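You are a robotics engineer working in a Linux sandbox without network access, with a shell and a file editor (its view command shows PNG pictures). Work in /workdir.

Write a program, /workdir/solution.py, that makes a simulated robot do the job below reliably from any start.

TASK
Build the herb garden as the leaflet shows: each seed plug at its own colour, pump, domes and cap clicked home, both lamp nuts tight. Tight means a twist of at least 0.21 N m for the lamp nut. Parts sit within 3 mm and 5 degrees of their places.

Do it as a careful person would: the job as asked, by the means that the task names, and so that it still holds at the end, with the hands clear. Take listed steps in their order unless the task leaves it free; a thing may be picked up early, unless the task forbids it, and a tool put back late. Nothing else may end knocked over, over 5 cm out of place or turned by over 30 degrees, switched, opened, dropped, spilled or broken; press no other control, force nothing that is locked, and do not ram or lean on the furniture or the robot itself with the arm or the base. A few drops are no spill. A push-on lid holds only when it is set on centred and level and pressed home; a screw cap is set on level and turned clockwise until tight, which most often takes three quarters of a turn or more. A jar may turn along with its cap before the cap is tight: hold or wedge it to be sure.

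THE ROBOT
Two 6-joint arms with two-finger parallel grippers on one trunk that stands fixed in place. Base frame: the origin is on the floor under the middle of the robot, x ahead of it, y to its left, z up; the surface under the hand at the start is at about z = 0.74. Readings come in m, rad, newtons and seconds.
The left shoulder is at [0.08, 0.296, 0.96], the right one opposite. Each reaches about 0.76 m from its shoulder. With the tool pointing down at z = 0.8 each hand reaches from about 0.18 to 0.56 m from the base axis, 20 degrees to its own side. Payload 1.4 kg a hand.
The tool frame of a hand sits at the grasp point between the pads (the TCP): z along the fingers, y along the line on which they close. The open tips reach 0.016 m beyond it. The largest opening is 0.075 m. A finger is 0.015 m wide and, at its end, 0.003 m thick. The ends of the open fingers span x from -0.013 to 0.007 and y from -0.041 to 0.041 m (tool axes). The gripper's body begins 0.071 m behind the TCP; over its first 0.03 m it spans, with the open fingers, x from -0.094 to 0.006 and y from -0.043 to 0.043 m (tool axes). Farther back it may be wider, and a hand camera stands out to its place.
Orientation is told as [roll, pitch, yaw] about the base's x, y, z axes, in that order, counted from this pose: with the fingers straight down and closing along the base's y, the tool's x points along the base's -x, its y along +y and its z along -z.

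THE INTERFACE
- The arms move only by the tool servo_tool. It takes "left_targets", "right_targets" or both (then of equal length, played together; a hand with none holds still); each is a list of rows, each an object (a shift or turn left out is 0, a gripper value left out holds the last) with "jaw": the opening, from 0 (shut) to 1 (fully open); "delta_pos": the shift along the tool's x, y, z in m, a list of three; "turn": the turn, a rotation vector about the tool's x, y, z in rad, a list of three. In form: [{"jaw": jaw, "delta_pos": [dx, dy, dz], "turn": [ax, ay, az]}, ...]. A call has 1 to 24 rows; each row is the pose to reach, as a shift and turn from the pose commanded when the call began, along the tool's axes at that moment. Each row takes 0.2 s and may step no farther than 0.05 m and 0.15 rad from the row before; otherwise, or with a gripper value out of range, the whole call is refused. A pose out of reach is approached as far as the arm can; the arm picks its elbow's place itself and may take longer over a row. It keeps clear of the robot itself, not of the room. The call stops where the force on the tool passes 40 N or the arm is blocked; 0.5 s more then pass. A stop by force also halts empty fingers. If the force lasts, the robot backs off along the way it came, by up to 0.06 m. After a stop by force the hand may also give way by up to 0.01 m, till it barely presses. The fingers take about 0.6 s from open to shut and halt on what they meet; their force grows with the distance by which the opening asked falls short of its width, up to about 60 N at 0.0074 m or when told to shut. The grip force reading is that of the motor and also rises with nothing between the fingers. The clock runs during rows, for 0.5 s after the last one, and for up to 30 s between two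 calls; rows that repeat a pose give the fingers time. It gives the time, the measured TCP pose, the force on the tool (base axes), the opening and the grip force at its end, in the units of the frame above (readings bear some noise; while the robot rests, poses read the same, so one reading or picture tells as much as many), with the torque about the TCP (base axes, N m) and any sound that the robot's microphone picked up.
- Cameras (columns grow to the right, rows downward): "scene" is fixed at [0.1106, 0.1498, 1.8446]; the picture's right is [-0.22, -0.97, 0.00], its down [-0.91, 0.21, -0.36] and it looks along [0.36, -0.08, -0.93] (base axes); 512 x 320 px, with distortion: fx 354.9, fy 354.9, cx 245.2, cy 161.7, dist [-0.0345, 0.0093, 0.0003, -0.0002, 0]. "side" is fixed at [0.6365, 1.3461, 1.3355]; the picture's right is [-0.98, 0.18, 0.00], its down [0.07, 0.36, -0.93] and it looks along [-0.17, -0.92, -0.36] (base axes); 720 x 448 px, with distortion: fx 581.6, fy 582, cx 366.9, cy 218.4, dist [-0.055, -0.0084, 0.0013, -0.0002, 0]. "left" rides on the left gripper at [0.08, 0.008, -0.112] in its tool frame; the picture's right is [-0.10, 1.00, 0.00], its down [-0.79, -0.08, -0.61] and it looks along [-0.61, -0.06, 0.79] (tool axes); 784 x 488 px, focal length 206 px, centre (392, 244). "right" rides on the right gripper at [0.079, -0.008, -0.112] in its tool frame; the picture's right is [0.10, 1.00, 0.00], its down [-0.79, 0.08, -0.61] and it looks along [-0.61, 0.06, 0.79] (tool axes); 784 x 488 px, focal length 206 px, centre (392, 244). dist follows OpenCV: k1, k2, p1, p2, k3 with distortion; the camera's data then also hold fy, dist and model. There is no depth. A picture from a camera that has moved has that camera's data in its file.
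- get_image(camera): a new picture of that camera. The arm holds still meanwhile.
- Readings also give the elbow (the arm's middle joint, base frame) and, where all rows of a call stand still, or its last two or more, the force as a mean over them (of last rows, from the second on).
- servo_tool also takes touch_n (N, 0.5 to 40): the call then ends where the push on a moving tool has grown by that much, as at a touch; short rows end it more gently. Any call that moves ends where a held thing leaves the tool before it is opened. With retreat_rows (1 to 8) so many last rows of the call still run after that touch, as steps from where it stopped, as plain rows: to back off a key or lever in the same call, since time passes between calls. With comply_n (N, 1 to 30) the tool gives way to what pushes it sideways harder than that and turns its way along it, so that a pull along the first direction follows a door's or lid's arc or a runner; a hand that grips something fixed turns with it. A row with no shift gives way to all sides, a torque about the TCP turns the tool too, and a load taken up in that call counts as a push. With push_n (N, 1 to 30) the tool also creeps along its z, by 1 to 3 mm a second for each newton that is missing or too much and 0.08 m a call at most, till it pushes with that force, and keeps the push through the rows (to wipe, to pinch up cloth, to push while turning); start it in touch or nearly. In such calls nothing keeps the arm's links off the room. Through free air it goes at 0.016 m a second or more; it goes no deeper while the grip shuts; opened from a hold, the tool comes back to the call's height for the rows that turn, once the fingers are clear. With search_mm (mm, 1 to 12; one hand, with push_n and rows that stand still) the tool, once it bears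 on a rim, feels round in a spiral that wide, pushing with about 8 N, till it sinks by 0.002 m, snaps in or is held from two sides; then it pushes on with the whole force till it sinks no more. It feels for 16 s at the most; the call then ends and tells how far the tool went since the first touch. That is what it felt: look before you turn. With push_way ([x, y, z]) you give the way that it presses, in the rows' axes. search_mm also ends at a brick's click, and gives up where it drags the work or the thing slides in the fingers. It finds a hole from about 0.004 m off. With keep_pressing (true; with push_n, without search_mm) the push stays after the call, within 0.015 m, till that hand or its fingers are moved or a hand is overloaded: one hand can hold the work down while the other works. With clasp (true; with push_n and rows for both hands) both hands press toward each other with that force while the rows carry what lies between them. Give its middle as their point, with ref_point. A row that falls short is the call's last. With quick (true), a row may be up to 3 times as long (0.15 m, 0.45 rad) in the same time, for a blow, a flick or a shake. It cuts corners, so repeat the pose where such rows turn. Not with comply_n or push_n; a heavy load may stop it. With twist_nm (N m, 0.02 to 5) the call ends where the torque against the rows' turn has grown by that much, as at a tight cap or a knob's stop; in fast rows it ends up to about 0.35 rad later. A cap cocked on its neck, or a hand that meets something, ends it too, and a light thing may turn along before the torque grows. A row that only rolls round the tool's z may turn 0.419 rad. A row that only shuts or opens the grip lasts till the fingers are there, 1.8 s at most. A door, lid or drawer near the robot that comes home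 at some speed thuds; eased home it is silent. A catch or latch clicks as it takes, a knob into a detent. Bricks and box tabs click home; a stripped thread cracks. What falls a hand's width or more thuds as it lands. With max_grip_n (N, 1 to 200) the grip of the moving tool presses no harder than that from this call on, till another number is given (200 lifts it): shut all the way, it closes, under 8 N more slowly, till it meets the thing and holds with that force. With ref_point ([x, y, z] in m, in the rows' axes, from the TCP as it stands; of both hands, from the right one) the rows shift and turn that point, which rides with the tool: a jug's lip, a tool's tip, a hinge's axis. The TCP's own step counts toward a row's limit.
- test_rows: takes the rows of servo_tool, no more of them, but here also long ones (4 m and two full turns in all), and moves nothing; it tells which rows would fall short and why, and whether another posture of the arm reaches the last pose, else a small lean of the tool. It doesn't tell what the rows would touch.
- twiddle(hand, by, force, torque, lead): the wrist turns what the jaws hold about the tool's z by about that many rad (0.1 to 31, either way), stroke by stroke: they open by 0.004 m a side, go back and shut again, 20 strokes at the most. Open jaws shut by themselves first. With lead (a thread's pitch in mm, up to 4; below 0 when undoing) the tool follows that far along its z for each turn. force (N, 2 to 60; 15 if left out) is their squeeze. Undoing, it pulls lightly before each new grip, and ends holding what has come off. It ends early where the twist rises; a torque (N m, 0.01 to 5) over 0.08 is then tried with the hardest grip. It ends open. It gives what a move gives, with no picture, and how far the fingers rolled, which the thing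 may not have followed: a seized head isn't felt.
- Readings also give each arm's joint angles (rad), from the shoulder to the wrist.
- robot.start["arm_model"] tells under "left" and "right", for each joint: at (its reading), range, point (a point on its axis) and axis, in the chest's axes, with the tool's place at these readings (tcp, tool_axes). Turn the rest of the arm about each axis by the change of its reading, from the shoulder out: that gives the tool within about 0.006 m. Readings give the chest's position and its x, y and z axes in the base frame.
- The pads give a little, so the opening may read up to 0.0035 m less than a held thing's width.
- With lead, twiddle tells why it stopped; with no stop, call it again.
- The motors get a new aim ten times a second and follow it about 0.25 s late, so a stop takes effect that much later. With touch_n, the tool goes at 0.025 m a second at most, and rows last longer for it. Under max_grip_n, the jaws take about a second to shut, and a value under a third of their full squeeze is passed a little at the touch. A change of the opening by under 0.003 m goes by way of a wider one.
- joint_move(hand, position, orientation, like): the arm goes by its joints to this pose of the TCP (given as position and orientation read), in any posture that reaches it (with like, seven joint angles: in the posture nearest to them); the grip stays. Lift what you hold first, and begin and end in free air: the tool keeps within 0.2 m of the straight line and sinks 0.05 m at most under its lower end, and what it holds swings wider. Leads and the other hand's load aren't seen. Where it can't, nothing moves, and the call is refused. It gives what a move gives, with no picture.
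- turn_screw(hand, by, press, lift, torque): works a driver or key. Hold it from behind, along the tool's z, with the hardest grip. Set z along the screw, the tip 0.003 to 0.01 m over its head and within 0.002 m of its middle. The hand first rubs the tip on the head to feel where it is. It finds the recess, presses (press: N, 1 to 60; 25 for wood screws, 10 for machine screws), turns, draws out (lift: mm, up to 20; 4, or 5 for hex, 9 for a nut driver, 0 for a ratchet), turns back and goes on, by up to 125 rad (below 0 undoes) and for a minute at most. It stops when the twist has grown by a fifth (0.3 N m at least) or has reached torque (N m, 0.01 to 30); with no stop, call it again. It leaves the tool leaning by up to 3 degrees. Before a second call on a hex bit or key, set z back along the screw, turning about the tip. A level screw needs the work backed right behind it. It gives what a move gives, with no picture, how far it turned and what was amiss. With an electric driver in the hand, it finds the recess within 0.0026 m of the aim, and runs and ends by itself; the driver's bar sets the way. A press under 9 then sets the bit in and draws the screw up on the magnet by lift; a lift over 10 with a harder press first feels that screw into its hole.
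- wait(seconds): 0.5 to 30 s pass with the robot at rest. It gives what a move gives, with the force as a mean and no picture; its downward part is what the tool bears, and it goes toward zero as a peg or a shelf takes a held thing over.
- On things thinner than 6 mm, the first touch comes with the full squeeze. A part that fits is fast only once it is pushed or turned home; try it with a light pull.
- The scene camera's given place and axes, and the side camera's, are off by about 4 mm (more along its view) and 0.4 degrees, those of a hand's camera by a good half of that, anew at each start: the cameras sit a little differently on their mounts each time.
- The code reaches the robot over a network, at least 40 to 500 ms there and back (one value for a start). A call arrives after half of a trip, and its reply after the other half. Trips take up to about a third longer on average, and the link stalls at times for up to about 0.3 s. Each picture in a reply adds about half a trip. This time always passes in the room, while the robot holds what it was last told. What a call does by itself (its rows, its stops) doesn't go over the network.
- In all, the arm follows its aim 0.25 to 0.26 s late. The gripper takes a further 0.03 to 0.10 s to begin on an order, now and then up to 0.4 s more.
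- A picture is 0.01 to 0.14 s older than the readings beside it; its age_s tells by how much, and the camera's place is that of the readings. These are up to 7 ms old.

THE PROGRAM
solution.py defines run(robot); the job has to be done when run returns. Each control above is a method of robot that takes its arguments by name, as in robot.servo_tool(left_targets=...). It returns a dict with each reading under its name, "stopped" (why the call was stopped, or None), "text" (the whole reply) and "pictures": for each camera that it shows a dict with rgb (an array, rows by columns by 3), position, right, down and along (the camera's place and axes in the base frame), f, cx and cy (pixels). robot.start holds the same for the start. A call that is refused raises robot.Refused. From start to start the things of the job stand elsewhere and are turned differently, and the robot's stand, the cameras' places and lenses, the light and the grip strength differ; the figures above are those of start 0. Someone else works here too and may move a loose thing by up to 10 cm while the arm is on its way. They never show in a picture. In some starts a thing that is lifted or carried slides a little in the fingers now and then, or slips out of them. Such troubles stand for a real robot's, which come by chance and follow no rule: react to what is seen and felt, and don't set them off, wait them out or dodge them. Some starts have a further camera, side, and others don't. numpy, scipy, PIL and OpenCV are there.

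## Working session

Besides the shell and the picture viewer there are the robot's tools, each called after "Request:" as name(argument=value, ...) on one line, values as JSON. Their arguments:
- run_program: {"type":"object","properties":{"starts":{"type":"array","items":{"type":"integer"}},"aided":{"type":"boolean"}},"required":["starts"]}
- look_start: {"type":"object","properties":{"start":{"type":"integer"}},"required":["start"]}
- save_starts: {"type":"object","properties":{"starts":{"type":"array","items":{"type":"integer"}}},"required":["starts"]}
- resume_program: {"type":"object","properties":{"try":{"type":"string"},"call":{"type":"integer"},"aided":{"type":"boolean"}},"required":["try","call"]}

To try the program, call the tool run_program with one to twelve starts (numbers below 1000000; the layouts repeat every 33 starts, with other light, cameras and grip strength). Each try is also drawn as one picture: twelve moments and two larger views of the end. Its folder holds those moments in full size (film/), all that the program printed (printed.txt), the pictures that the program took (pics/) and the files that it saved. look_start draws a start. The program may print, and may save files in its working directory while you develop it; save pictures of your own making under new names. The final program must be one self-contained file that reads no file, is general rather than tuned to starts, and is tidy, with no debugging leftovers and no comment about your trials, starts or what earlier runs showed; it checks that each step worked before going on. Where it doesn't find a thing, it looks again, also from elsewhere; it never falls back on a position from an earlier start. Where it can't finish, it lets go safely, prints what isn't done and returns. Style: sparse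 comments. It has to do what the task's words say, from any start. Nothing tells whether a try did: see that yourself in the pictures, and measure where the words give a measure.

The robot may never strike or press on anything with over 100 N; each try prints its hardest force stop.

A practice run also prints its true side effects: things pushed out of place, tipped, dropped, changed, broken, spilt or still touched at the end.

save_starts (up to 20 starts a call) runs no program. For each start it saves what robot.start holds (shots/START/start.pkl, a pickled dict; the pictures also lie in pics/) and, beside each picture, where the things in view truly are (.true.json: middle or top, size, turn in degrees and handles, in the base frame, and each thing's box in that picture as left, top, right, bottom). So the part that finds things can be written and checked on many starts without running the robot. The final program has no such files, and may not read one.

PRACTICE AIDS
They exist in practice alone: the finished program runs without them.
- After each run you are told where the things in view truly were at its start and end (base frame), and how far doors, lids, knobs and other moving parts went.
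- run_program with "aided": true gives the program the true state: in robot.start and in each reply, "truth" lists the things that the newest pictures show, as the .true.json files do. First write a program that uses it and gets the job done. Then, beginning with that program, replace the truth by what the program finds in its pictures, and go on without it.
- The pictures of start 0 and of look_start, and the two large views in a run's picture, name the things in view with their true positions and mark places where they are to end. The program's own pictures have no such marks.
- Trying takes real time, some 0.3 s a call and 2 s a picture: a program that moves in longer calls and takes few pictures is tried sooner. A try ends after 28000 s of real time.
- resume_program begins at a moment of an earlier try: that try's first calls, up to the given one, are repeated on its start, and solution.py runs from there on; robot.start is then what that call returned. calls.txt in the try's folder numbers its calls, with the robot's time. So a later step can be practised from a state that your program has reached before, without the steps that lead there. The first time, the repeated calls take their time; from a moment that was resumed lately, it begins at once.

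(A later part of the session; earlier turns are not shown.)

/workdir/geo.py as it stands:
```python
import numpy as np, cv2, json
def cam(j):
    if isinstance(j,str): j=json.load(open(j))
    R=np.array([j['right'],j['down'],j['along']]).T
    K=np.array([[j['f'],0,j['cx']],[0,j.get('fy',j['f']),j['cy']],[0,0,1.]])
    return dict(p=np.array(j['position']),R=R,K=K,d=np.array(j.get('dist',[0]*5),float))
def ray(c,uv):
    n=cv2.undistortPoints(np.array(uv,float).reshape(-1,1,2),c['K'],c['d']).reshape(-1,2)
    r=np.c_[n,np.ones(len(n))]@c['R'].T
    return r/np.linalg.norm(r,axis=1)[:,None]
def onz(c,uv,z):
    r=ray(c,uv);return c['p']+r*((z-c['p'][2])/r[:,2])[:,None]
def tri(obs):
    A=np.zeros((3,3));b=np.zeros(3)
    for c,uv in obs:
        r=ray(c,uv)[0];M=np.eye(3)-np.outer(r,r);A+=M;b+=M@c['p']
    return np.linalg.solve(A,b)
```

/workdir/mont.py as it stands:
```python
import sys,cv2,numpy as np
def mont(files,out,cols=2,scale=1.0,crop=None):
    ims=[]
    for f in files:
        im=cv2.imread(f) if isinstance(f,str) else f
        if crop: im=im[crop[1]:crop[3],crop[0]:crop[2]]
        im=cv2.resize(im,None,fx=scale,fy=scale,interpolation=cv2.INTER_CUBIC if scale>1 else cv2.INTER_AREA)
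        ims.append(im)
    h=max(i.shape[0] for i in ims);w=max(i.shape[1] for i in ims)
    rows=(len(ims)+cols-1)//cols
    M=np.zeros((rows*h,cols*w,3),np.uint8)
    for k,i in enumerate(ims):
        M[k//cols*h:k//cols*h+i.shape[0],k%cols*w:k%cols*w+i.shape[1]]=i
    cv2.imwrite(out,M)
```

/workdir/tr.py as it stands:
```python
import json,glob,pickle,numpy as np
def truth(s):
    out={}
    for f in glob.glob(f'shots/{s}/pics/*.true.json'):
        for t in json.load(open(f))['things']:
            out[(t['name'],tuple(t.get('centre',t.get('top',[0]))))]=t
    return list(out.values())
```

View /workdir/v/a.png

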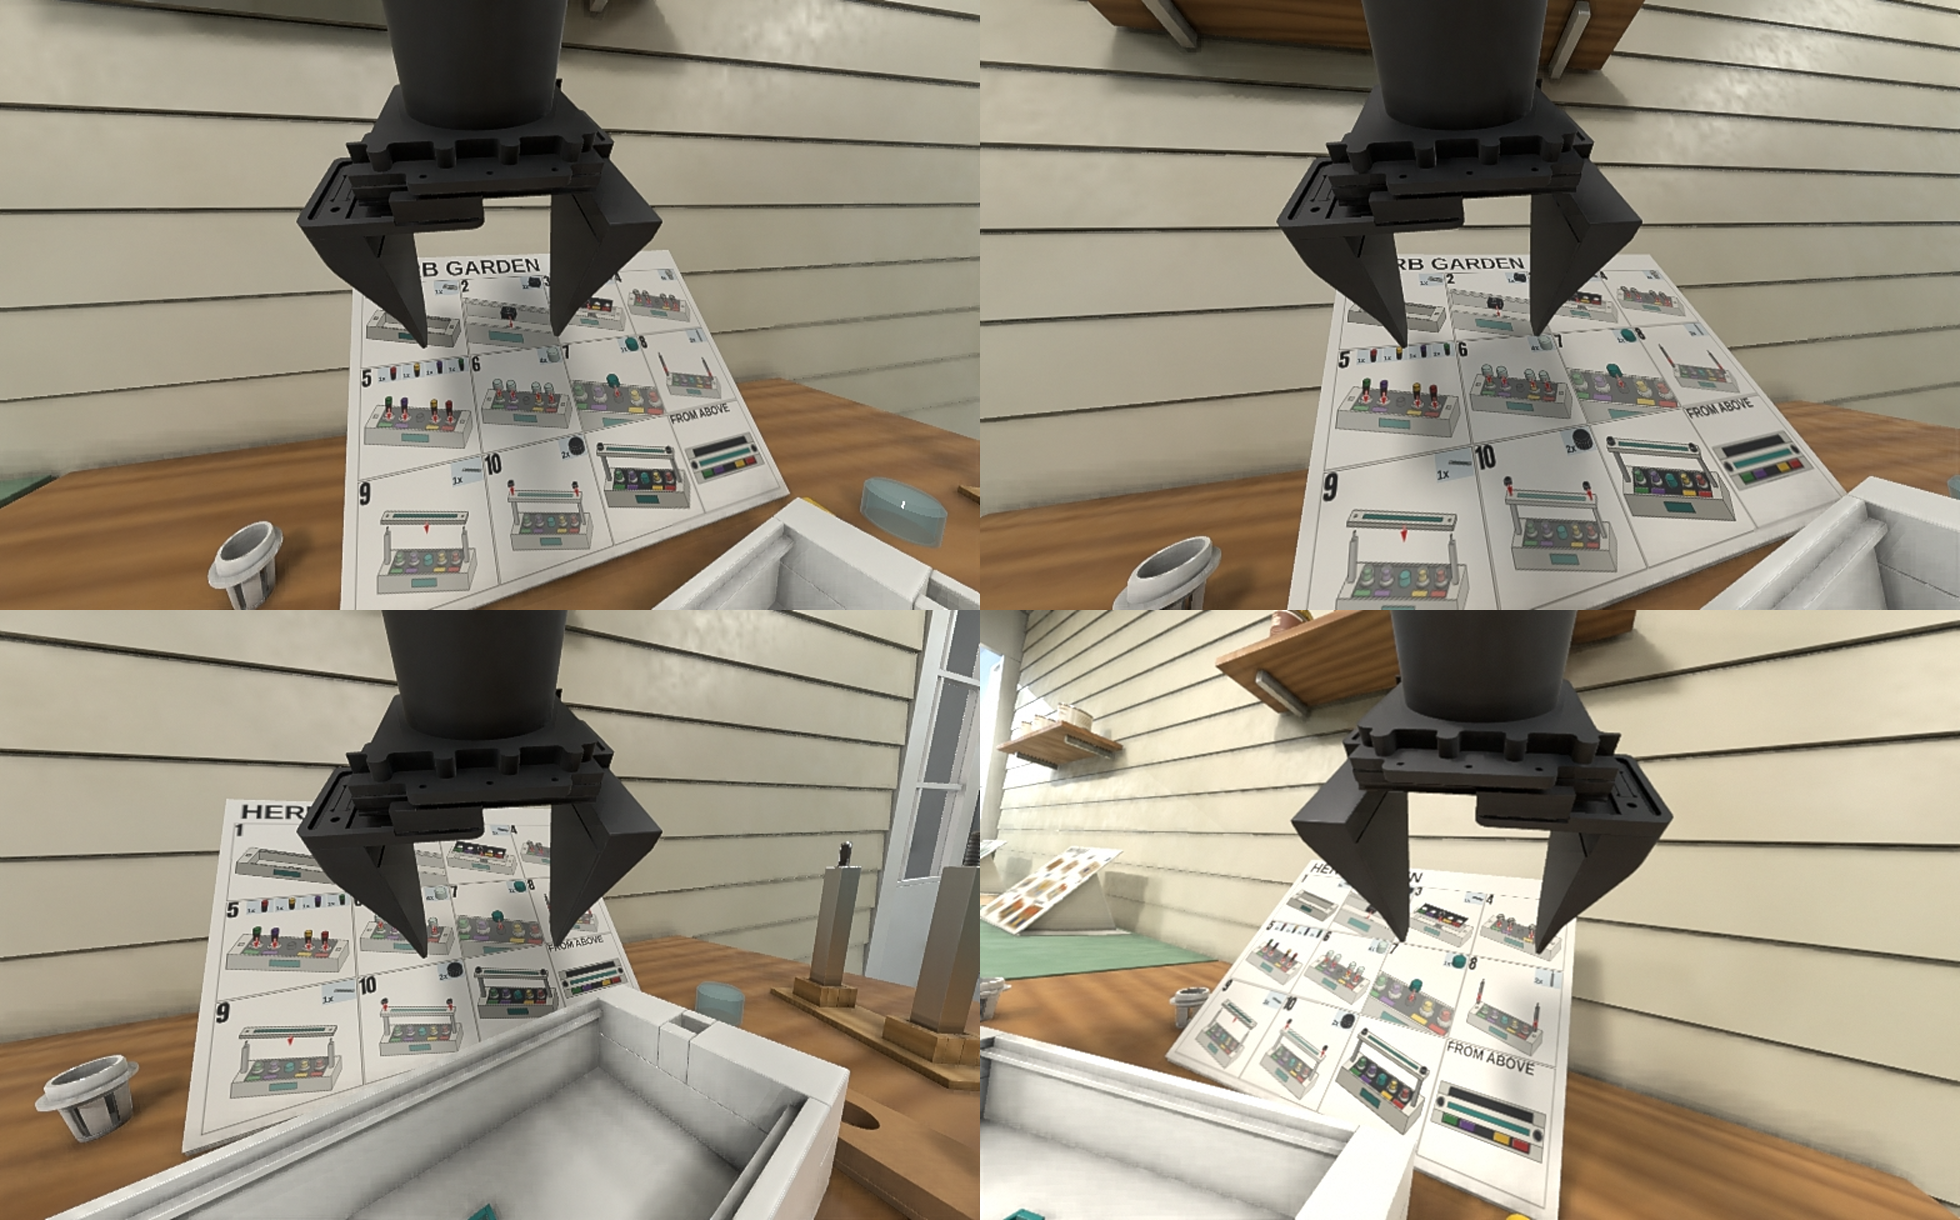

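```bash
cd /workdir
python3 -c "
import pickle,numpy as np
from scipy.spatial.transform import Rotation as Rot
np.set_printoptions(precision=4,suppress=True,linewidth=150)
def fk(m,q):
    R=np.eye(3);t=np.zeros(3);P=[];A=[]
    for a,p,d in zip(np.array(m['axis']),np.array(m['point']),np.array(q)-m['at']):
        P.append(R@p+t);A.append(R@a)
        Q=Rot.from_rotvec(a*d).as_matrix();t=t+R@(p-Q@p);R=R@Q
    return R@m['tcp']+t,R@np.array(m['tool_axes']).T,np.array(P),np.array(A)
for s in (0,1,2,3,4):
  d=pickle.load(open(f'shots/{s}/start.pkl','rb'))
  for h in ('left','right'):
    m=d['arm_model'][h]
    p,R,P,A=fk(m,[0,0,0,np.pi/2,np.pi/2,np.pi/2,0])
    print(s,h,p,R.ravel(),d['chest position'],d['pictures'][h]['f'])
    if s==0: print(np.c_[P,A])
    c=d['pictures'][h];Rt=Rot.from_euler('xyz',d[h+'_orientation']).as_matrix()@np.diag([-1,1,-1.])
    print('   cam',Rt.T@(c['position']-d[h+'_position']),Rt.T@c['right'],Rt.T@c['along'],[k for k in c])
"

```

```text
0 left [0.281  0.3    0.0837] [-1.     -0.     -0.0001 -0.      1.      0.0001  0.0001  0.0001 -1.    ] [0.0, -0.0001, 0.96] 206.5
[[ 0.06    0.3    -0.0409  0.      0.     -1.    ]
 [ 0.08    0.3     0.     -0.      1.      0.    ]
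 [ 0.08    0.3     0.      0.      0.      0.    ]
 [ 0.08    0.3     0.264  -0.      1.      0.    ]
 [ 0.325   0.3     0.324  -0.      1.     -0.    ]
 [ 0.3645  0.3     0.25    1.      0.     -0.0001]
 [ 0.325   0.3     0.2147  0.0001 -0.0001  1.    ]]
   cam [ 0.0782  0.0086 -0.1119] [-0.0974  0.9953  0.0015] [-0.6095 -0.0608  0.7904] ['position', 'right', 'down', 'along', 'f', 'cx', 'cy', 'age_s', 'rgb']
0 right [ 0.281  -0.3     0.0837] [-1.     -0.      0.0002 -0.      1.      0.     -0.0002  0.     -1.    ] [0.0, -0.0001, 0.96] 206.5
[[ 0.06   -0.3    -0.0409  0.      0.      1.    ]
 [ 0.08   -0.3    -0.      0.      1.      0.    ]
 [ 0.08   -0.3    -0.      0.      0.      0.    ]
 [ 0.08   -0.2999  0.264   0.      1.     -0.    ]
 [ 0.325  -0.3     0.324   0.      1.      0.    ]
 [ 0.3645 -0.3     0.25   -1.     -0.     -0.0001]
 [ 0.3249 -0.3     0.2147  0.0002  0.     -1.    ]]
   cam [ 0.0803 -0.0091 -0.1127] [0.0968 0.9953 0.0002] [-0.609  0.059  0.791] ['position', 'right', 'down', 'along', 'f', 'cx', 'cy', 'age_s', 'rgb']
1 left [0.281  0.3    0.0837] [-1.      0.     -0.0001 -0.      1.     -0.0001  0.     -0.0001 -1.    ] [0.0001, -0.0001, 0.96] 206.5
   cam [ 0.0786  0.0076 -0.1116] [-0.098   0.9951 -0.0013] [-0.6092 -0.0589  0.7908] ['position', 'right', 'down', 'along', 'f', 'cx', 'cy', 'age_s', 'rgb']
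1 right [ 0.2811 -0.3001  0.0837] [-1.      0.0002  0.0001  0.0001  1.      0.     -0.0001  0.0001 -1.    ] [0.0001, -0.0001, 0.96] 206.5
   cam [ 0.0806 -0.0076 -0.1125] [ 0.095   0.9955 -0.0013] [-0.6085  0.0591  0.7914] ['position', 'right', 'down', 'along', 'f', 'cx', 'cy', 'age_s', 'rgb']
2 left [0.281  0.3    0.0837] [-1.      0.0001  0.0001  0.0001  1.      0.     -0.0001  0.     -1.    ] [-0.0001, 0.0001, 0.96] 206.5
   cam [ 0.0789  0.0069 -0.1118] [-0.0977  0.9952 -0.0006] [-0.6085 -0.0593  0.7914] ['position', 'right', 'down', 'along', 'f', 'cx', 'cy', 'age_s', 'rgb']
2 right [ 0.281  -0.3     0.0838] [-1.      0.      0.0001  0.0001  1.      0.0001 -0.0001  0.     -1.    ] [-0.0001, 0.0001, 0.96] 206.5
   cam [ 0.08   -0.0069 -0.1123] [0.0992 0.9951 0.0003] [-0.6089  0.0605  0.7909] ['position', 'right', 'down', 'along', 'f', 'cx', 'cy', 'age_s', 'rgb']
3 left [0.281  0.3    0.0837] [-1.      0.0001  0.0001  0.0001  1.     -0.     -0.0001 -0.     -1.    ] [-0.0001, 0.0001, 0.96] 206.5
   cam [ 0.0787  0.0089 -0.1117] [-0.099   0.9951 -0.0006] [-0.6103 -0.0603  0.7899] ['position', 'right', 'down', 'along', 'f', 'cx', 'cy', 'age_s', 'rgb']
3 right [ 0.281  -0.3     0.0838] [-1.     -0.      0.0001  0.      1.      0.0001 -0.0001  0.0001 -1.    ] [-0.0001, 0.0001, 0.96] 206.5
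   cam [ 0.0799 -0.009  -0.1126] [0.0955 0.9955 0.0003] [-0.6102  0.0583  0.7902] ['position', 'right', 'down', 'along', 'f', 'cx', 'cy', 'age_s', 'rgb']
4 left [0.281  0.3001 0.0837] [-1.      0.0001 -0.0002  0.0001  1.      0.0001  0.0002  0.0001 -1.    ] [-0.0001, 0.0001, 0.96] 206.5
   cam [ 0.0814  0.0078 -0.1112] [-0.0994  0.9951  0.0007] [-0.6082 -0.0613  0.7913] ['position', 'right', 'down', 'along', 'f', 'cx', 'cy', 'age_s', 'rgb']
4 right [ 0.281  -0.2999  0.0837] [-1.     -0.0001  0.     -0.0001  1.      0.0001  0.      0.0001 -1.    ] [-0.0001, 0.0001, 0.96] 206.5
   cam [ 0.0782 -0.0068 -0.1125] [0.0959 0.9954 0.0007] [-0.6085  0.058   0.7915] ['position', 'right', 'down', 'along', 'f', 'cx', 'cy', 'age_s', 'rgb']
```

```bash
cd /workdir; cat > exp/base1.py <<'E'
import time, pickle, os
import numpy as np, cv2
from scipy.spatial.transform import Rotation as Rot
np.set_printoptions(precision=4,suppress=True,linewidth=170)
DOWN = np.diag([-1.0, 1.0, -1.0])
def rv(v): return cv2.Rodrigues(np.asarray(v,float))[0]
def logr(R): return Rot.from_matrix(R).as_rotvec()
def rx(a): c,s=np.cos(a),np.sin(a);return np.array([[1,0,0],[0,c,-s],[0,s,c]])
def ry(a): c,s=np.cos(a),np.sin(a);return np.array([[c,0,s],[0,1,0],[-s,0,c]])
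def rz(a): c,s=np.cos(a),np.sin(a);return np.array([[c,-s,0],[s,c,0],[0,0,1]])
def ori(r,p,y): return rz(y)@ry(p)@rx(r)@DOWN
def tool(yaw,lean): return rz(np.radians(yaw))@ry(-np.radians(lean))@DOWN
LO=np.array([-2.5,-1.5,0.34,-1.5,-1.5,-2.02]);HI=np.array([2.5,2.0,3.0,1.5,1.5,2.02])
def base(side): return np.array([0.06,0.3 if side=='left' else -0.3,0.96])
def fk(side,u):
    A=rz(u[0]);P=A@ry(u[1]+u[2]+u[3]-np.pi);R=P@rx(u[4])@rz(u[5])@DOWN
    p=base(side)+A@([0.02,0,0]+ry(u[1])@[0,0,0.264]+ry(u[1]+u[2]-np.pi/2)@[0.245,0,0.06])+P@[0,0,-0.074]+R@[0.044,0,0.1663]
    return p,R
def ik(side,p,R):
    w=p-R@[0.044,0,0.1663]-base(side);a=np.arctan2(w[1],w[0]);M=rz(-a)@R@DOWN
    rho=-np.arcsin(M[1,2]);s=np.arctan2(M[0,2],M[2,2]);phi=np.arctan2(M[1,0],M[1,1])
    x=np.hypot(w[0],w[1])-0.02+0.074*np.sin(s);z=w[2]+0.074*np.cos(s)
    l1,l2=0.264,np.hypot(0.245,0.06);c=(x*x+z*z-l1*l1-l2*l2)/(2*l1*l2)
    if abs(c)>1: return None
    e=np.arccos(c);q2=np.arctan2(x,z)-np.arctan2(l2*np.sin(e),l1+l2*c);q4=e+np.arctan2(0.06,0.245)
    u=np.array([a,q2,q4,s+np.pi-q2-q4,rho,phi])
    return u if (u>LO).all() and (u<HI).all() else None
def joints(side,q):
    s=-1 if side=='left' else 1
    return np.array([s*q[0],q[1],q[3],q[4],-s*(q[5]-np.pi/2),-s*q[6]])
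LOG=[]
class Arm:
    def __init__(s,robot,side):
        s.robot=robot;s.side=side;s.take(robot.start);s.cp=s.p.copy();s.cR=s.R.copy();s.cu=s.u.copy()
    def take(s,r):
        s.r=r;s.p=np.array(r[s.side+'_position']);s.R=ori(*r[s.side+'_orientation']);s.u=joints(s.side,r[s.side+'_joint angles'])
        s.f=np.array(r[s.side+'_contact_force']);s.m=np.array(r[s.side+'_wrist_torque']);s.w=r[s.side+'_width']
    def play(s,us,jaw=None,**kw):
        while us:
            part,us=us[:24],us[24:]
            way=[fk(s.side,u) for u in part]
            rows=[dict(delta_pos=(s.cR.T@(a-s.cp)).tolist(),turn=logr(s.cR.T@b).tolist(),**({} if jaw is None else {'jaw':jaw})) for a,b in way]
            t=time.time();r=s.robot.servo_tool(**{s.side+'_targets':rows},**kw);s.take(r)
            s.cp,s.cR=way[-1];s.cu=part[-1]
            LOG.append(dict(k='move',side=s.side,cu=s.cu,u=s.u,p=s.p,R=s.R,f=s.f,m=s.m,t=r['time_s'],w=s.w,text=r['text'],n=len(rows),real=time.time()-t))
            if r['stopped']: print('STOP',r['stopped']);break
        return r
    def goj(s,u,hold=0,v=0.04,w=0.12,**kw):
        u0=s.cu;n=1
        while True:
            us=[u0+(u-u0)*k/n for k in range(n+1)];W=[fk(s.side,a) for a in us]
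            if all(np.linalg.norm(a[0]-b[0])<v and np.linalg.norm(logr(a[1].T@b[1]))<w for a,b in zip(W,W[1:])): break
            n+=1
        return s.play(us[1:]+[u]*hold,**kw)
    def go(s,p,R=None,hold=0,v=0.04,w=0.12,**kw):
        p=np.array(p,float);R=s.cR if R is None else R
        p0,R0=s.cp.copy(),s.cR.copy();a=logr(R0.T@R)
        n=max(1,int(np.ceil(max(np.linalg.norm(p-p0)/v,np.linalg.norm(a)/w))))
        us=[ik(s.side,p0+(p-p0)*k/n,R0@rv(a*k/n)) for k in range(1,n+1)]
        if us[-1] is None: print('unreachable',p);return None
        if any(u is None for u in us): return s.goj(us[-1],hold,**kw)
        return s.play(us+us[-1:]*hold,**kw)
    def look(s,cam=None):
        r=s.robot.get_image(camera=cam or s.side);c=r['pictures'][cam or s.side]
        LOG.append(dict(k='pic',side=s.side,cam=cam or s.side,pic=c,u=s.u,cu=s.cu,p=s.p,R=s.R,w=s.w,truth=r.get('truth')));return r
def run(robot):
    try: main(robot,Arm(robot,'left'),Arm(robot,'right'))
    finally: pickle.dump(dict(start=dict(robot.start),log=LOG),open('log.pkl','wb'))
E
cat exp/base1.py > solution.py; cat >> solution.py <<'E'
def main(robot,L,R):
    rng=np.random.default_rng(1)
    for A,sg in ((L,1),(R,-1)):
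        A.go([0.36,0.2*sg,0.97],tool(-10*sg,10))
        u0=A.cu.copy();d=np.array([1,1,-1,3,3,3])*0.005
        for k in [1,2,3,4,5,6,7,8,9,8,7,6,5,4,3,2,1,0,-1,-1,0,1,2,3,4,5,6,7,8,-8,8,0]:
            A.play([u0+d*k])
        n=0
        while n<26:
            p=np.array([rng.uniform(0.28,0.62),sg*rng.uniform(-0.12,0.5 if sg>0 else 0.16),rng.uniform(0.88,1.02)])
            az=np.degrees(np.arctan2(p[1]-0.3*sg,p[0]-0.06))
            Rt=tool(az+rng.uniform(-70,70),rng.uniform(-5,45))
            u=ik(A.side,p,Rt)
            if u is None: continue
            cam=p+Rt@[0.08,0,-0.112]
            if sg<0 and (cam[1]<-0.24 or (p-Rt[:,2]*0.2)[1]<-0.24): continue
            A.go(p,Rt);A.look();n+=1
        A.go([0.33,0.2*sg,1.03],tool(0,15));A.go([0.2,0.55*sg,1.03],tool(50*sg,15))
    R.look('scene');R.look('side')
E
```

```text
(no output)
```

Request:
run_program(starts=[0,4,10])

```text
start 0: the program crashed; ended at 25 s after 31 calls; force stops 0; side effects: none; picture: runs/005_start0/film.png
truly, at the start (base frame, m): garden tank middle [0.56, 0.069, 0.775], turned -77.0 degrees; pod deck middle [0.442, 0.366, 0.751], turned 3.0 degrees; pod basket middle [0.606, 0.493, 0.764], turned 143.0 degrees; basil seed plug middle [0.423, -0.076, 0.77], turned 12.0 degrees; pod basket middle [0.477, 0.553, 0.764], turned 85.0 degrees; thyme seed plug middle [0.496, -0.166, 0.776], turned -90.0 degrees; pod basket middle [0.729, 0.317, 0.764], turned -17.0 degrees; dill seed plug middle [0.664, -0.163, 0.751], turned 77.0 degrees; pod basket middle [0.349, 0.539, 0.764], turned 40.0 degrees; chive seed plug middle [0.376, -0.167, 0.776], turned -90.0 degrees; lamp bar middle [0.316, 0.063, 0.748], turned -94.0 degrees; lamp post middle [0.571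, -0.322, 0.835], turned -117.0 degrees; lamp post middle [0.646, -0.36, 0.835], turned -117.0 degrees; water pump middle [0.391, 0.247, 0.758], turned 167.0 degrees; pod dome middle [0.324, -0.245, 0.758], turned 64.0 degrees; pod dome middle [0.408, -0.262, 0.758], turned -93.0 degrees
truly, at the end (base frame, m): garden tank middle [0.56, 0.069, 0.775], turned -77.0 degrees; pod deck middle [0.442, 0.366, 0.751], turned 3.0 degrees; pod basket middle [0.606, 0.493, 0.764], turned 143.0 degrees; basil seed plug middle [0.423, -0.076, 0.77], turned 12.0 degrees; pod basket middle [0.477, 0.553, 0.764], turned 85.0 degrees; thyme seed plug middle [0.496, -0.166, 0.776], turned -90.0 degrees; pod basket middle [0.729, 0.317, 0.764], turned -17.0 degrees; dill seed plug middle [0.664, -0.163, 0.751], turned 77.0 degrees; pod basket middle [0.349, 0.539, 0.764], turned 40.0 degrees; chive seed plug middle [0.376, -0.167, 0.776], turned -90.0 degrees; lamp bar middle [0.316, 0.063, 0.748], turned -94.0 degrees; lamp post middle [0.571, -0.322, 0.835], turned -117.0 degrees; lamp post middle [0.646, -0.36, 0.835], turned -117.0 degrees; water pump middle [0.391, 0.247, 0.758], turned 167.0 degrees; pod dome middle [0.324, -0.245, 0.758], turned 64.0 degrees; pod dome middle [0.408, -0.262, 0.758], turned -93.0 degrees
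Traceback (most recent call last):
  File "solution.py", line 67, in run
    try: main(robot,Arm(robot,'left'),Arm(robot,'right'))
         ~~~~^^^^^^^^^^^^^^^^^^^^^^^^^^^^^^^^^^^^^^^^^^^^
  File "solution.py", line 75, in main
    A.play([u0+d*k])
    ~~~~~~^^^^^^^^^^
  File "solution.py", line 43, in play
    t=time.time();r=s.robot.servo_tool(**{s.side+'_targets':rows},**kw);s.take(r)
                    ~~~~~~~~~~~~~~~~~~^^^^^^^^^^^^^^^^^^^^^^^^^^^^^^^^^
Refused: row 1 steps farther than a row can; nothing moved

start 4: the program crashed; ended at 24 s after 31 calls; force stops 0; side effects: none; picture: runs/005_start4/film.png
truly, at the start (base frame, m): garden tank middle [0.55, -0.076, 0.775], turned -97.0 degrees; pod deck middle [0.453, 0.197, 0.751], turned -177.0 degrees; pod basket middle [0.297, 0.434, 0.764], turned 41.0 degrees; basil seed plug middle [0.402, -0.341, 0.776], turned -89.0 degrees; pod basket middle [0.432, 0.299, 0.764], turned 73.0 degrees; thyme seed plug middle [0.462, -0.34, 0.776], turned -89.0 degrees; pod basket middle [0.435, 0.41, 0.764], turned 28.0 degrees; dill seed plug middle [0.671, -0.337, 0.77], turned 117.0 degrees; pod basket middle [0.751, 0.292, 0.764], turned -14.0 degrees; chive seed plug middle [0.342, -0.342, 0.776], turned -89.0 degrees; lamp bar middle [0.305, -0.095, 0.748], turned -90.0 degrees; lamp post middle [0.491, -0.514, 0.835], turned -84.0 degrees; lamp post middle [0.575, -0.504, 0.835], turned -84.0 degrees; water pump middle [0.403, 0.016, 0.758], turned -96.0 degrees; pod dome middle [0.339, -0.557, 0.758], turned 165.0 degrees; pod dome middle [0.409, -0.408, 0.758], turned -90.0 degrees
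truly, at the end (base frame, m): garden tank middle [0.55, -0.076, 0.775], turned -97.0 degrees; pod deck middle [0.453, 0.197, 0.751], turned -177.0 degrees; pod basket middle [0.297, 0.434, 0.764], turned 41.0 degrees; basil seed plug middle [0.402, -0.341, 0.776], turned -89.0 degrees; pod basket middle [0.432, 0.299, 0.764], turned 73.0 degrees; thyme seed plug middle [0.462, -0.34, 0.776], turned -89.0 degrees; pod basket middle [0.435, 0.41, 0.764], turned 28.0 degrees; dill seed plug middle [0.671, -0.337, 0.77], turned 117.0 degrees; pod basket middle [0.751, 0.292, 0.764], turned -14.0 degrees; chive seed plug middle [0.342, -0.342, 0.776], turned -89.0 degrees; lamp bar middle [0.305, -0.095, 0.748], turned -90.0 degrees; lamp post middle [0.491, -0.514, 0.835], turned -84.0 degrees; lamp post middle [0.575, -0.504, 0.835], turned -84.0 degrees; water pump middle [0.403, 0.016, 0.758], turned -96.0 degrees; pod dome middle [0.339, -0.557, 0.758], turned 165.0 degrees; pod dome middle [0.409, -0.408, 0.758], turned -90.0 degrees
Traceback (most recent call last):
  File "solution.py", line 67, in run
    try: main(robot,Arm(robot,'left'),Arm(robot,'right'))
         ~~~~^^^^^^^^^^^^^^^^^^^^^^^^^^^^^^^^^^^^^^^^^^^^
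  File "solution.py", line 75, in main
    A.play([u0+d*k])
    ~~~~~~^^^^^^^^^^
  File "solution.py", line 43, in play
    t=time.time();r=s.robot.servo_tool(**{s.side+'_targets':rows},**kw);s.take(r)
                    ~~~~~~~~~~~~~~~~~~^^^^^^^^^^^^^^^^^^^^^^^^^^^^^^^^^
Refused: row 1 steps farther than a row can; nothing moved

start 10: the program crashed; ended at 24 s after 31 calls; force stops 0; side effects: none; picture: runs/005_start10/film.png
truly, at the start (base frame, m): garden tank middle [0.547, 0.045, 0.775], turned -86.0 degrees; pod deck middle [0.52, 0.337, 0.751], turned -8.0 degrees; pod basket middle [0.578, 0.532, 0.764], turned -51.0 degrees; basil seed plug middle [0.478, -0.178, 0.77], turned 129.0 degrees; pod basket middle [0.38, 0.51, 0.764], turned -70.0 degrees; thyme seed plug middle [0.545, -0.231, 0.776], turned -88.0 degrees; pod basket middle [0.498, 0.464, 0.764], turned 171.0 degrees; dill seed plug middle [0.674, -0.088, 0.77], turned 8.0 degrees; pod basket middle [0.734, 0.425, 0.764], turned -160.0 degrees; chive seed plug middle [0.379, -0.24, 0.776], turned 63.0 degrees; lamp bar middle [0.358, 0.02, 0.748], turned 90.0 degrees; lamp post middle [0.431, -0.413, 0.835], turned -97.0 degrees; lamp post middle [0.514, -0.424, 0.835], turned -97.0 degrees; water pump middle [0.429, 0.163, 0.758], turned -67.0 degrees; pod dome middle [0.405, -0.331, 0.758], turned -105.0 degrees; pod dome middle [0.489, -0.34, 0.758], turned 84.0 degrees
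truly, at the end (base frame, m): garden tank middle [0.547, 0.045, 0.775], turned -86.0 degrees; pod deck middle [0.52, 0.337, 0.751], turned -8.0 degrees; pod basket middle [0.578, 0.532, 0.764], turned -51.0 degrees; basil seed plug middle [0.478, -0.178, 0.77], turned 129.0 degrees; pod basket middle [0.38, 0.51, 0.764], turned -70.0 degrees; thyme seed plug middle [0.545, -0.231, 0.776], turned -88.0 degrees; pod basket middle [0.498, 0.464, 0.764], turned 171.0 degrees; dill seed plug middle [0.674, -0.088, 0.77], turned 8.0 degrees; pod basket middle [0.734, 0.425, 0.764], turned -160.0 degrees; chive seed plug middle [0.379, -0.24, 0.776], turned 63.0 degrees; lamp bar middle [0.358, 0.02, 0.748], turned 90.0 degrees; lamp post middle [0.431, -0.413, 0.835], turned -97.0 degrees; lamp post middle [0.514, -0.424, 0.835], turned -97.0 degrees; water pump middle [0.429, 0.163, 0.758], turned -67.0 degrees; pod dome middle [0.405, -0.331, 0.758], turned -105.0 degrees; pod dome middle [0.489, -0.34, 0.758], turned 84.0 degrees
Traceback (most recent call last):
  File "solution.py", line 67, in run
    try: main(robot,Arm(robot,'left'),Arm(robot,'right'))
         ~~~~^^^^^^^^^^^^^^^^^^^^^^^^^^^^^^^^^^^^^^^^^^^^
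  File "solution.py", line 75, in main
    A.play([u0+d*k])
    ~~~~~~^^^^^^^^^^
  File "solution.py", line 43, in play
    t=time.time();r=s.robot.servo_tool(**{s.side+'_targets':rows},**kw);s.take(r)
                    ~~~~~~~~~~~~~~~~~~^^^^^^^^^^^^^^^^^^^^^^^^^^^^^^^^^
Refused: row 1 steps farther than a row can; nothing moved
```

```bash
cd /workdir; sed -i 's/,8,-8,8,0\]:/,8,4,8,4,0]:/' solution.py; python3 -c "
import pickle,numpy as np
np.set_printoptions(precision=1,suppress=True,linewidth=170)
for s in (0,4):
  L=pickle.load(open(f'runs/005_start{s}/log.pkl','rb'))['log'];u0=L[0]['cu']
  for e in L[:30 if s==0 else 19]: print('%5.1f'%e['t'],((e['cu']-u0)*1e3)[[0,3]],(e['u']-u0)*1e3,(e['cu']-e['u'])*1e3,e['f'],e['m']*100,'%.2f'%e['real'])
"; ls -la --time-style=full-iso runs/005*/solution.py runs/005*/log.pkl
```

```text
  1.2 [0. 0.] [  6.3 -11.7  10.1  26.9 -15.2  16.3] [ -6.3  11.7 -10.1 -26.9  15.2 -16.3] [-4.5  2.4 -2.5] [-2. 10.  8.] 0.61
  2.1 [ 5. 15.] [  6.3 -11.7  10.1  18.9  -0.2  13.3] [ -1.3  16.7 -15.1  -3.9  15.2   1.7] [-4.7  1.5 -2.7] [-8.  3. -1.] 0.44
  2.9 [10. 30.] [ 8.3 -0.7  3.1 19.9 17.8 22.3] [  1.7  10.7 -13.1  10.1  12.2   7.7] [-5.1  2.3 -3.4] [-7. -5. -5.] 0.42
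  3.7 [15. 45.] [11.3 -0.7  2.1 32.9 31.8 32.3] [  3.7  15.7 -17.1  12.1  13.2  12.7] [-6.3  1.2 -2.2] [-8. -4. -2.] 0.47
  4.5 [20. 60.] [11.3  2.3  0.1 44.9 43.8 48.3] [  8.7  17.7 -20.1  15.1  16.2  11.7] [-5.   1.  -2.4] [-6. -5. -6.] 0.37
  5.2 [25. 75.] [17.3  4.3  0.1 56.9 59.8 69.3] [  7.7  20.7 -25.1  18.1  15.2   5.7] [-4.9  1.1 -3.7] [-11.  -2.  -6.] 0.38
  6.0 [30. 90.] [ 24.3  16.3 -11.9  77.9  74.8  79.3] [  5.7  13.7 -18.1  12.1  15.2  10.7] [-5.7  1.4 -2.5] [-12.  -4.  -2.] 0.84
  6.8 [ 35. 105.] [ 29.3  20.3 -13.9  89.9  88.8  93.3] [  5.7  14.7 -21.1  15.1  16.2  11.7] [-6.3  1.6 -3. ] [-7. -2. -4.] 0.42
  7.6 [ 40. 120.] [ 34.3  23.3 -20.9 105.9 100.8 105.3] [  5.7  16.7 -19.1  14.1  19.2  14.7] [-5.4  0.6 -1.4] [-8. -3. -4.] 0.37
  8.4 [ 45. 135.] [ 39.3  23.3 -22.9 119.9 116.8 119.3] [  5.7  21.7 -22.1  15.1  18.2  15.7] [-4.4  1.6 -2.7] [-11.  -4.  -8.] 0.40
  9.4 [ 40. 120.] [ 39.3  28.3 -31.9 121.9 116.8 123.3] [ 0.7 11.7 -8.1 -1.9  3.2 -3.3] [-4.2  1.1 -1.6] [-4. -3.  0.] 0.51
 10.2 [ 35. 105.] [ 36.3  27.3 -31.9 115.9 114.8 119.3] [ -1.3   7.7  -3.1 -10.9  -9.8 -14.3] [-0.2 -0.5 -0.2] [7. 2. 8.] 0.38
 11.0 [30. 90.] [ 34.3  27.3 -31.9 103.9 100.8  98.3] [ -4.3   2.7   1.9 -13.9 -10.8  -8.3] [ 0.9 -0.2  0. ] [4. 3. 9.] 0.36
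 11.8 [25. 75.] [ 34.3  27.3 -31.9  93.9  85.8  79.3] [ -9.3  -2.3   6.9 -18.9 -10.8  -4.3] [ 1.  -0.2  1.7] [4. 4. 4.] 0.73
 12.5 [20. 60.] [ 31.3  27.3 -27.9  74.9  69.8  67.3] [-11.3  -7.3   7.9 -14.9  -9.8  -7.3] [ 4.8 -0.8  3. ] [8. 5. 5.] 0.47
 13.4 [15. 45.] [ 22.3  27.3 -27.9  61.9  57.8  53.3] [ -7.3 -12.3  12.9 -16.9 -12.8  -8.3] [ 4.4 -0.4  1.6] [8. 5. 8.] 0.48
 14.2 [10. 30.] [ 17.3  25.3 -17.9  44.9  43.8  43.3] [ -7.3 -15.3   7.9 -14.9 -13.8 -13.3] [ 5.6 -0.9  1.7] [9. 4. 4.] 0.39
 15.0 [ 5. 15.] [ 13.3  23.3 -15.9  33.9  25.8  23.3] [ -8.3 -18.3  10.9 -18.9 -10.8  -8.3] [4.  0.  0.5] [7. 5. 5.] 0.50
 15.8 [0. 0.] [ 10.3  23.3 -15.9  14.9  10.8   9.3] [-10.3 -23.3  15.9 -14.9 -10.8  -9.3] [ 5.1 -0.2  0.9] [6. 3. 6.] 0.42
 16.6 [ -5. -15.] [-3.7 14.3 -6.9 -1.1  3.8  2.3] [ -1.3 -19.3  11.9 -13.9 -18.8 -17.3] [ 4.9 -2.   1.7] [7. 1. 7.] 0.43
 17.4 [ -5. -15.] [-3.7 14.3 -6.9 -1.1 -0.2 -0.7] [ -1.3 -19.3  11.9 -13.9 -14.8 -14.3] [ 4.5 -1.1  0.9] [6. 4. 0.] 0.68
 18.2 [0. 0.] [-0.7 14.3 -6.9 -1.1  1.8 -0.7] [  0.7 -14.3   6.9   1.1  -1.8   0.7] [ 3.7 -1.4  0.4] [ 1. -3.  2.] 0.50
 19.0 [ 5. 15.] [ 1.3 14.3 -6.9  0.9  3.8  1.3] [ 3.7 -9.3  1.9 14.1 11.2 13.7] [ 2.5 -0.2  0.1] [-5. -2. -5.] 0.46
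 19.8 [10. 30.] [ 6.3 14.3 -6.9 16.9 11.8 15.3] [ 3.7 -4.3 -3.1 13.1 18.2 14.7] [ 0.9 -0.9 -0.7] [-10.  -5.  -8.] 0.63
 20.6 [15. 45.] [10.3 16.3 -6.9 32.9 29.8 29.3] [ 4.7 -1.3 -8.1 12.1 15.2 15.7] [-0.5 -0.6 -0.9] [-7. -4. -8.] 0.47
 21.4 [20. 60.] [13.3 16.3 -6.9 49.9 45.8 46.3] [  6.7   3.7 -13.1  10.1  14.2  13.7] [-3.5  0.2 -1.8] [-6. -6. -8.] 0.40
 22.2 [25. 75.] [24.3 16.3 -8.9 63.9 55.8 58.3] [  0.7   8.7 -16.1  11.1  19.2  16.7] [-2.3  0.1 -2. ] [-8. -7. -4.] 0.42
 23.0 [30. 90.] [ 27.3  16.3 -10.9  75.9  73.8  74.3] [  2.7  13.7 -19.1  14.1  16.2  15.7] [-4.1  1.2 -3.1] [-11.  -5.  -6.] 0.84
 23.8 [ 35. 105.] [ 29.3  16.3 -17.9  94.9  86.8  90.3] [  5.7  18.7 -17.1  10.1  18.2  14.7] [-6.3  1.5 -2.3] [-5. -2. -4.] 0.42
 24.6 [ 40. 120.] [ 34.3  25.3 -29.9 114.9 100.8 107.3] [  5.7  14.7 -10.1   5.1  19.2  12.7] [-5.2  0.8 -3.4] [-7. -7. -7.] 0.48
  1.6 [0. 0.] [ -2.7  14.3 -11.9  21.9  -0.2  34.3] [  2.7 -14.3  11.9 -21.9   0.2 -34.3] [ 5.8 -2.4  1.8] [1. 5. 6.] 0.81
  2.5 [ 5. 15.] [-0.7 14.3 -8.9 12.9  6.8 13.3] [ 5.7 -9.3  3.9  2.1  8.2  1.7] [ 3.1 -1.3  0.1] [-6.  0. -4.] 0.51
  3.3 [10. 30.] [ 1.3 14.3 -8.9 25.9 13.8 16.3] [ 8.7 -4.3 -1.1  4.1 16.2 13.7] [-0.5 -1.  -2.2] [-4. -4. -7.] 0.39
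  4.0 [15. 45.] [ 4.3 16.3 -8.9 33.9 34.8 32.3] [10.7 -1.3 -6.1 11.1 10.2 12.7] [-0.7 -0.9 -1.8] [-5. -3. -7.] 0.37
  4.8 [20. 60.] [13.3 16.3 -6.9 47.9 45.8 44.3] [  6.7   3.7 -13.1  12.1  14.2  15.7] [-2.8  1.1 -2.5] [-9. -5. -2.] 0.37
  5.5 [25. 75.] [15.3 16.3 -8.9 63.9 62.8 63.3] [  9.7   8.7 -16.1  11.1  12.2  11.7] [-3.8  0.  -2.1] [-7. -3. -5.] 0.42
  6.3 [30. 90.] [ 22.3  16.3 -11.9  77.9  78.8  76.3] [  7.7  13.7 -18.1  12.1  11.2  13.7] [-4.1  0.8 -1.5] [-8. -1. -4.] 0.78
  7.1 [ 35. 105.] [ 25.3  18.3 -20.9  96.9  95.8  95.3] [  9.7  16.7 -14.1   8.1   9.2   9.7] [-6.3  0.6 -3.4] [-8. -3. -5.] 0.40
  7.8 [ 40. 120.] [ 31.3  23.3 -22.9 108.9 107.8 107.3] [  8.7  16.7 -17.1  11.1  12.2  12.7] [-5.9  0.6 -2.3] [-3. -7. -6.] 0.47
  8.6 [ 45. 135.] [ 36.3  27.3 -29.9 124.9 121.8 118.3] [  8.7  17.7 -15.1  10.1  13.2  16.7] [-5.5  0.8 -2.8] [-5. -1. -8.] 0.41
  9.3 [ 40. 120.] [ 37.3  30.3 -32.9 124.9 121.8 119.3] [ 2.7  9.7 -7.1 -4.9 -1.8  0.7] [-1.6  0.  -0.3] [ 0.  5. -2.] 0.43
 10.1 [ 35. 105.] [ 36.3  30.3 -32.9 117.9 114.8 114.3] [ -1.3   4.7  -2.1 -12.9  -9.8  -9.3] [-1.2  0.3  0.1] [ 5.  3. 10.] 0.38
 10.8 [30. 90.] [ 32.3  30.3 -32.9 103.9 100.8 104.3] [ -2.3  -0.3   2.9 -13.9 -10.8 -14.3] [ 0.3 -0.2  1.1] [8. 7. 8.] 0.41
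 11.6 [25. 75.] [ 31.3  28.3 -32.9  86.9  88.8  90.3] [ -6.3  -3.3   7.9 -11.9 -13.8 -15.3] [ 1.8 -0.3  1.9] [5. 6. 5.] 0.88
 12.3 [20. 60.] [ 27.3  28.3 -29.9  70.9  71.8  70.3] [ -7.3  -8.3   9.9 -10.9 -11.8 -10.3] [ 4.2 -0.1  1.9] [4. 2. 7.] 0.41
 13.1 [15. 45.] [ 20.3  28.3 -25.9  54.9  59.8  60.3] [ -5.3 -13.3  10.9  -9.9 -14.8 -15.3] [ 5.1 -0.4  1.8] [8. 1. 5.] 0.35
 14.0 [10. 30.] [ 18.3  28.3 -22.9  42.9  39.8  39.3] [ -8.3 -18.3  12.9 -12.9  -9.8  -9.3] [ 4.  -1.   0.4] [6. 4. 6.] 0.39
 14.7 [ 5. 15.] [ 11.3  28.3 -17.9  26.9  29.8  30.3] [ -6.3 -23.3  12.9 -11.9 -14.8 -15.3] [ 5.5 -0.6  2.2] [3. 2. 9.] 0.41
 15.7 [0. 0.] [ 10.3  27.3 -15.9  14.9  10.8   9.3] [-10.3 -27.3  15.9 -14.9 -10.8  -9.3] [ 5.9 -0.4  1.5] [4. 2. 5.] 0.53
-rw-r--r-- 1 agent agent 3799993 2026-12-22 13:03:55.960766458 +0000 runs/005_start0/log.pkl
-rw-r--r-- 1 agent agent    4924 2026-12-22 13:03:40.300759531 +0000 runs/005_start0/solution.py
-rw-r--r-- 1 agent agent 3800195 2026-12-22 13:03:55.924766457 +0000 runs/005_start10/log.pkl
-rw-r--r-- 1 agent agent    4924 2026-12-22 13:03:41.054158200 +0000 runs/005_start10/solution.py
-rw-r--r-- 1 agent agent 3800056 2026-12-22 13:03:59.666881853 +0000 runs/005_start4/log.pkl
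-rw-r--r-- 1 agent agent    4924 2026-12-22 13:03:44.918853914 +0000 runs/005_start4/solution.py
```

Request:
run_program(starts=[0,4,10])

```text
start 0: the program ran to its end; ended at 213 s after 178 calls; force stops 0; side effects: none; picture: runs/006_start0/film.png
truly, at the start (base frame, m): garden tank middle [0.56, 0.069, 0.775], turned -77.0 degrees; pod deck middle [0.442, 0.366, 0.751], turned 3.0 degrees; pod basket middle [0.606, 0.493, 0.764], turned 143.0 degrees; basil seed plug middle [0.423, -0.076, 0.77], turned 12.0 degrees; pod basket middle [0.477, 0.553, 0.764], turned 85.0 degrees; thyme seed plug middle [0.496, -0.166, 0.776], turned -90.0 degrees; pod basket middle [0.729, 0.317, 0.764], turned -17.0 degrees; dill seed plug middle [0.664, -0.163, 0.751], turned 77.0 degrees; pod basket middle [0.349, 0.539, 0.764], turned 40.0 degrees; chive seed plug middle [0.376, -0.167, 0.776], turned -90.0 degrees; lamp bar middle [0.316, 0.063, 0.748], turned -94.0 degrees; lamp post middle [0.571, -0.322, 0.835], turned -117.0 degrees; lamp post middle [0.646, -0.36, 0.835], turned -117.0 degrees; water pump middle [0.391, 0.247, 0.758], turned 167.0 degrees; pod dome middle [0.324, -0.245, 0.758], turned 64.0 degrees; pod dome middle [0.408, -0.262, 0.758], turned -93.0 degrees
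truly, at the end (base frame, m): garden tank middle [0.56, 0.069, 0.775], turned -77.0 degrees; pod deck middle [0.442, 0.366, 0.751], turned 3.0 degrees; pod basket middle [0.606, 0.493, 0.764], turned 143.0 degrees; basil seed plug middle [0.423, -0.076, 0.77], turned 12.0 degrees; pod basket middle [0.477, 0.553, 0.764], turned 85.0 degrees; thyme seed plug middle [0.496, -0.166, 0.776], turned -90.0 degrees; pod basket middle [0.729, 0.317, 0.764], turned -17.0 degrees; dill seed plug middle [0.664, -0.163, 0.751], turned 77.0 degrees; pod basket middle [0.349, 0.539, 0.764], turned 40.0 degrees; chive seed plug middle [0.376, -0.167, 0.776], turned -90.0 degrees; lamp bar middle [0.316, 0.063, 0.748], turned -94.0 degrees; lamp post middle [0.571, -0.322, 0.835], turned -117.0 degrees; lamp post middle [0.646, -0.36, 0.835], turned -117.0 degrees; water pump middle [0.391, 0.247, 0.758], turned 167.0 degrees; pod dome middle [0.324, -0.245, 0.758], turned 64.0 degrees; pod dome middle [0.408, -0.262, 0.758], turned -93.0 degrees

start 4: the program ran to its end; ended at 208 s after 178 calls; force stops 0; side effects: none; picture: runs/006_start4/film.png
truly, at the start (base frame, m): garden tank middle [0.55, -0.076, 0.775], turned -97.0 degrees; pod deck middle [0.453, 0.197, 0.751], turned -177.0 degrees; pod basket middle [0.297, 0.434, 0.764], turned 41.0 degrees; basil seed plug middle [0.402, -0.341, 0.776], turned -89.0 degrees; pod basket middle [0.432, 0.299, 0.764], turned 73.0 degrees; thyme seed plug middle [0.462, -0.34, 0.776], turned -89.0 degrees; pod basket middle [0.435, 0.41, 0.764], turned 28.0 degrees; dill seed plug middle [0.671, -0.337, 0.77], turned 117.0 degrees; pod basket middle [0.751, 0.292, 0.764], turned -14.0 degrees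; chive seed plug middle [0.342, -0.342, 0.776], turned -89.0 degrees; lamp bar middle [0.305, -0.095, 0.748], turned -90.0 degrees; lamp post middle [0.491, -0.514, 0.835], turned -84.0 degrees; lamp post middle [0.575, -0.504, 0.835], turned -84.0 degrees; water pump middle [0.403, 0.016, 0.758], turned -96.0 degrees; pod dome middle [0.339, -0.557, 0.758], turned 165.0 degrees; pod dome middle [0.409, -0.408, 0.758], turned -90.0 degrees
truly, at the end (base frame, m): garden tank middle [0.55, -0.076, 0.775], turned -97.0 degrees; pod deck middle [0.453, 0.197, 0.751], turned -177.0 degrees; pod basket middle [0.297, 0.434, 0.764], turned 41.0 degrees; basil seed plug middle [0.402, -0.341, 0.776], turned -89.0 degrees; pod basket middle [0.432, 0.299, 0.764], turned 73.0 degrees; thyme seed plug middle [0.462, -0.34, 0.776], turned -89.0 degrees; pod basket middle [0.435, 0.41, 0.764], turned 28.0 degrees; dill seed plug middle [0.671, -0.337, 0.77], turned 117.0 degrees; pod basket middle [0.751, 0.292, 0.764], turned -14.0 degrees; chive seed plug middle [0.342, -0.342, 0.776], turned -89.0 degrees; lamp bar middle [0.305, -0.095, 0.748], turned -90.0 degrees; lamp post middle [0.491, -0.514, 0.835], turned -84.0 degrees; lamp post middle [0.575, -0.504, 0.835], turned -84.0 degrees; water pump middle [0.403, 0.016, 0.758], turned -96.0 degrees; pod dome middle [0.339, -0.557, 0.758], turned 165.0 degrees; pod dome middle [0.409, -0.408, 0.758], turned -90.0 degrees

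start 10: the program ran to its end; ended at 207 s after 178 calls; force stops 0; side effects: none; picture: runs/006_start10/film.png
truly, at the start (base frame, m): garden tank middle [0.547, 0.045, 0.775], turned -86.0 degrees; pod deck middle [0.52, 0.337, 0.751], turned -8.0 degrees; pod basket middle [0.578, 0.532, 0.764], turned -51.0 degrees; basil seed plug middle [0.478, -0.178, 0.77], turned 129.0 degrees; pod basket middle [0.38, 0.51, 0.764], turned -70.0 degrees; thyme seed plug middle [0.545, -0.231, 0.776], turned -88.0 degrees; pod basket middle [0.498, 0.464, 0.764], turned 171.0 degrees; dill seed plug middle [0.674, -0.088, 0.77], turned 8.0 degrees; pod basket middle [0.734, 0.425, 0.764], turned -160.0 degrees; chive seed plug middle [0.379, -0.24, 0.776], turned 63.0 degrees; lamp bar middle [0.358, 0.02, 0.748], turned 90.0 degrees; lamp post middle [0.431, -0.413, 0.835], turned -97.0 degrees; lamp post middle [0.514, -0.424, 0.835], turned -97.0 degrees; water pump middle [0.429, 0.163, 0.758], turned -67.0 degrees; pod dome middle [0.405, -0.331, 0.758], turned -105.0 degrees; pod dome middle [0.489, -0.34, 0.758], turned 84.0 degrees
truly, at the end (base frame, m): garden tank middle [0.547, 0.045, 0.775], turned -86.0 degrees; pod deck middle [0.52, 0.337, 0.751], turned -8.0 degrees; pod basket middle [0.578, 0.532, 0.764], turned -51.0 degrees; basil seed plug middle [0.478, -0.178, 0.77], turned 129.0 degrees; pod basket middle [0.38, 0.51, 0.764], turned -70.0 degrees; thyme seed plug middle [0.545, -0.231, 0.776], turned -88.0 degrees; pod basket middle [0.498, 0.464, 0.764], turned 171.0 degrees; dill seed plug middle [0.674, -0.088, 0.77], turned 8.0 degrees; pod basket middle [0.734, 0.425, 0.764], turned -160.0 degrees;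 chive seed plug middle [0.379, -0.24, 0.776], turned 63.0 degrees; lamp bar middle [0.358, 0.02, 0.748], turned 90.0 degrees; lamp post middle [0.431, -0.413, 0.835], turned -97.0 degrees; lamp post middle [0.514, -0.424, 0.835], turned -97.0 degrees; water pump middle [0.429, 0.163, 0.758], turned -67.0 degrees; pod dome middle [0.405, -0.331, 0.758], turned -105.0 degrees; pod dome middle [0.489, -0.34, 0.758], turned 84.0 degrees
```

```bash
cd /workdir; df -h . | tail -1; python3 -c "
from mont import *
import pickle
L=[e for e in pickle.load(open('runs/006_start0/log.pkl','rb'))['log'] if e['k']=='pic']
mont([L[i]['pic']['rgb'][::-1,::-1,::-1] for i in (0,3,7,28,31,35)],'v/a.png',2,1.2)
"
```

```text
/dev/vda        252G  1.9G   80G   3% /
```

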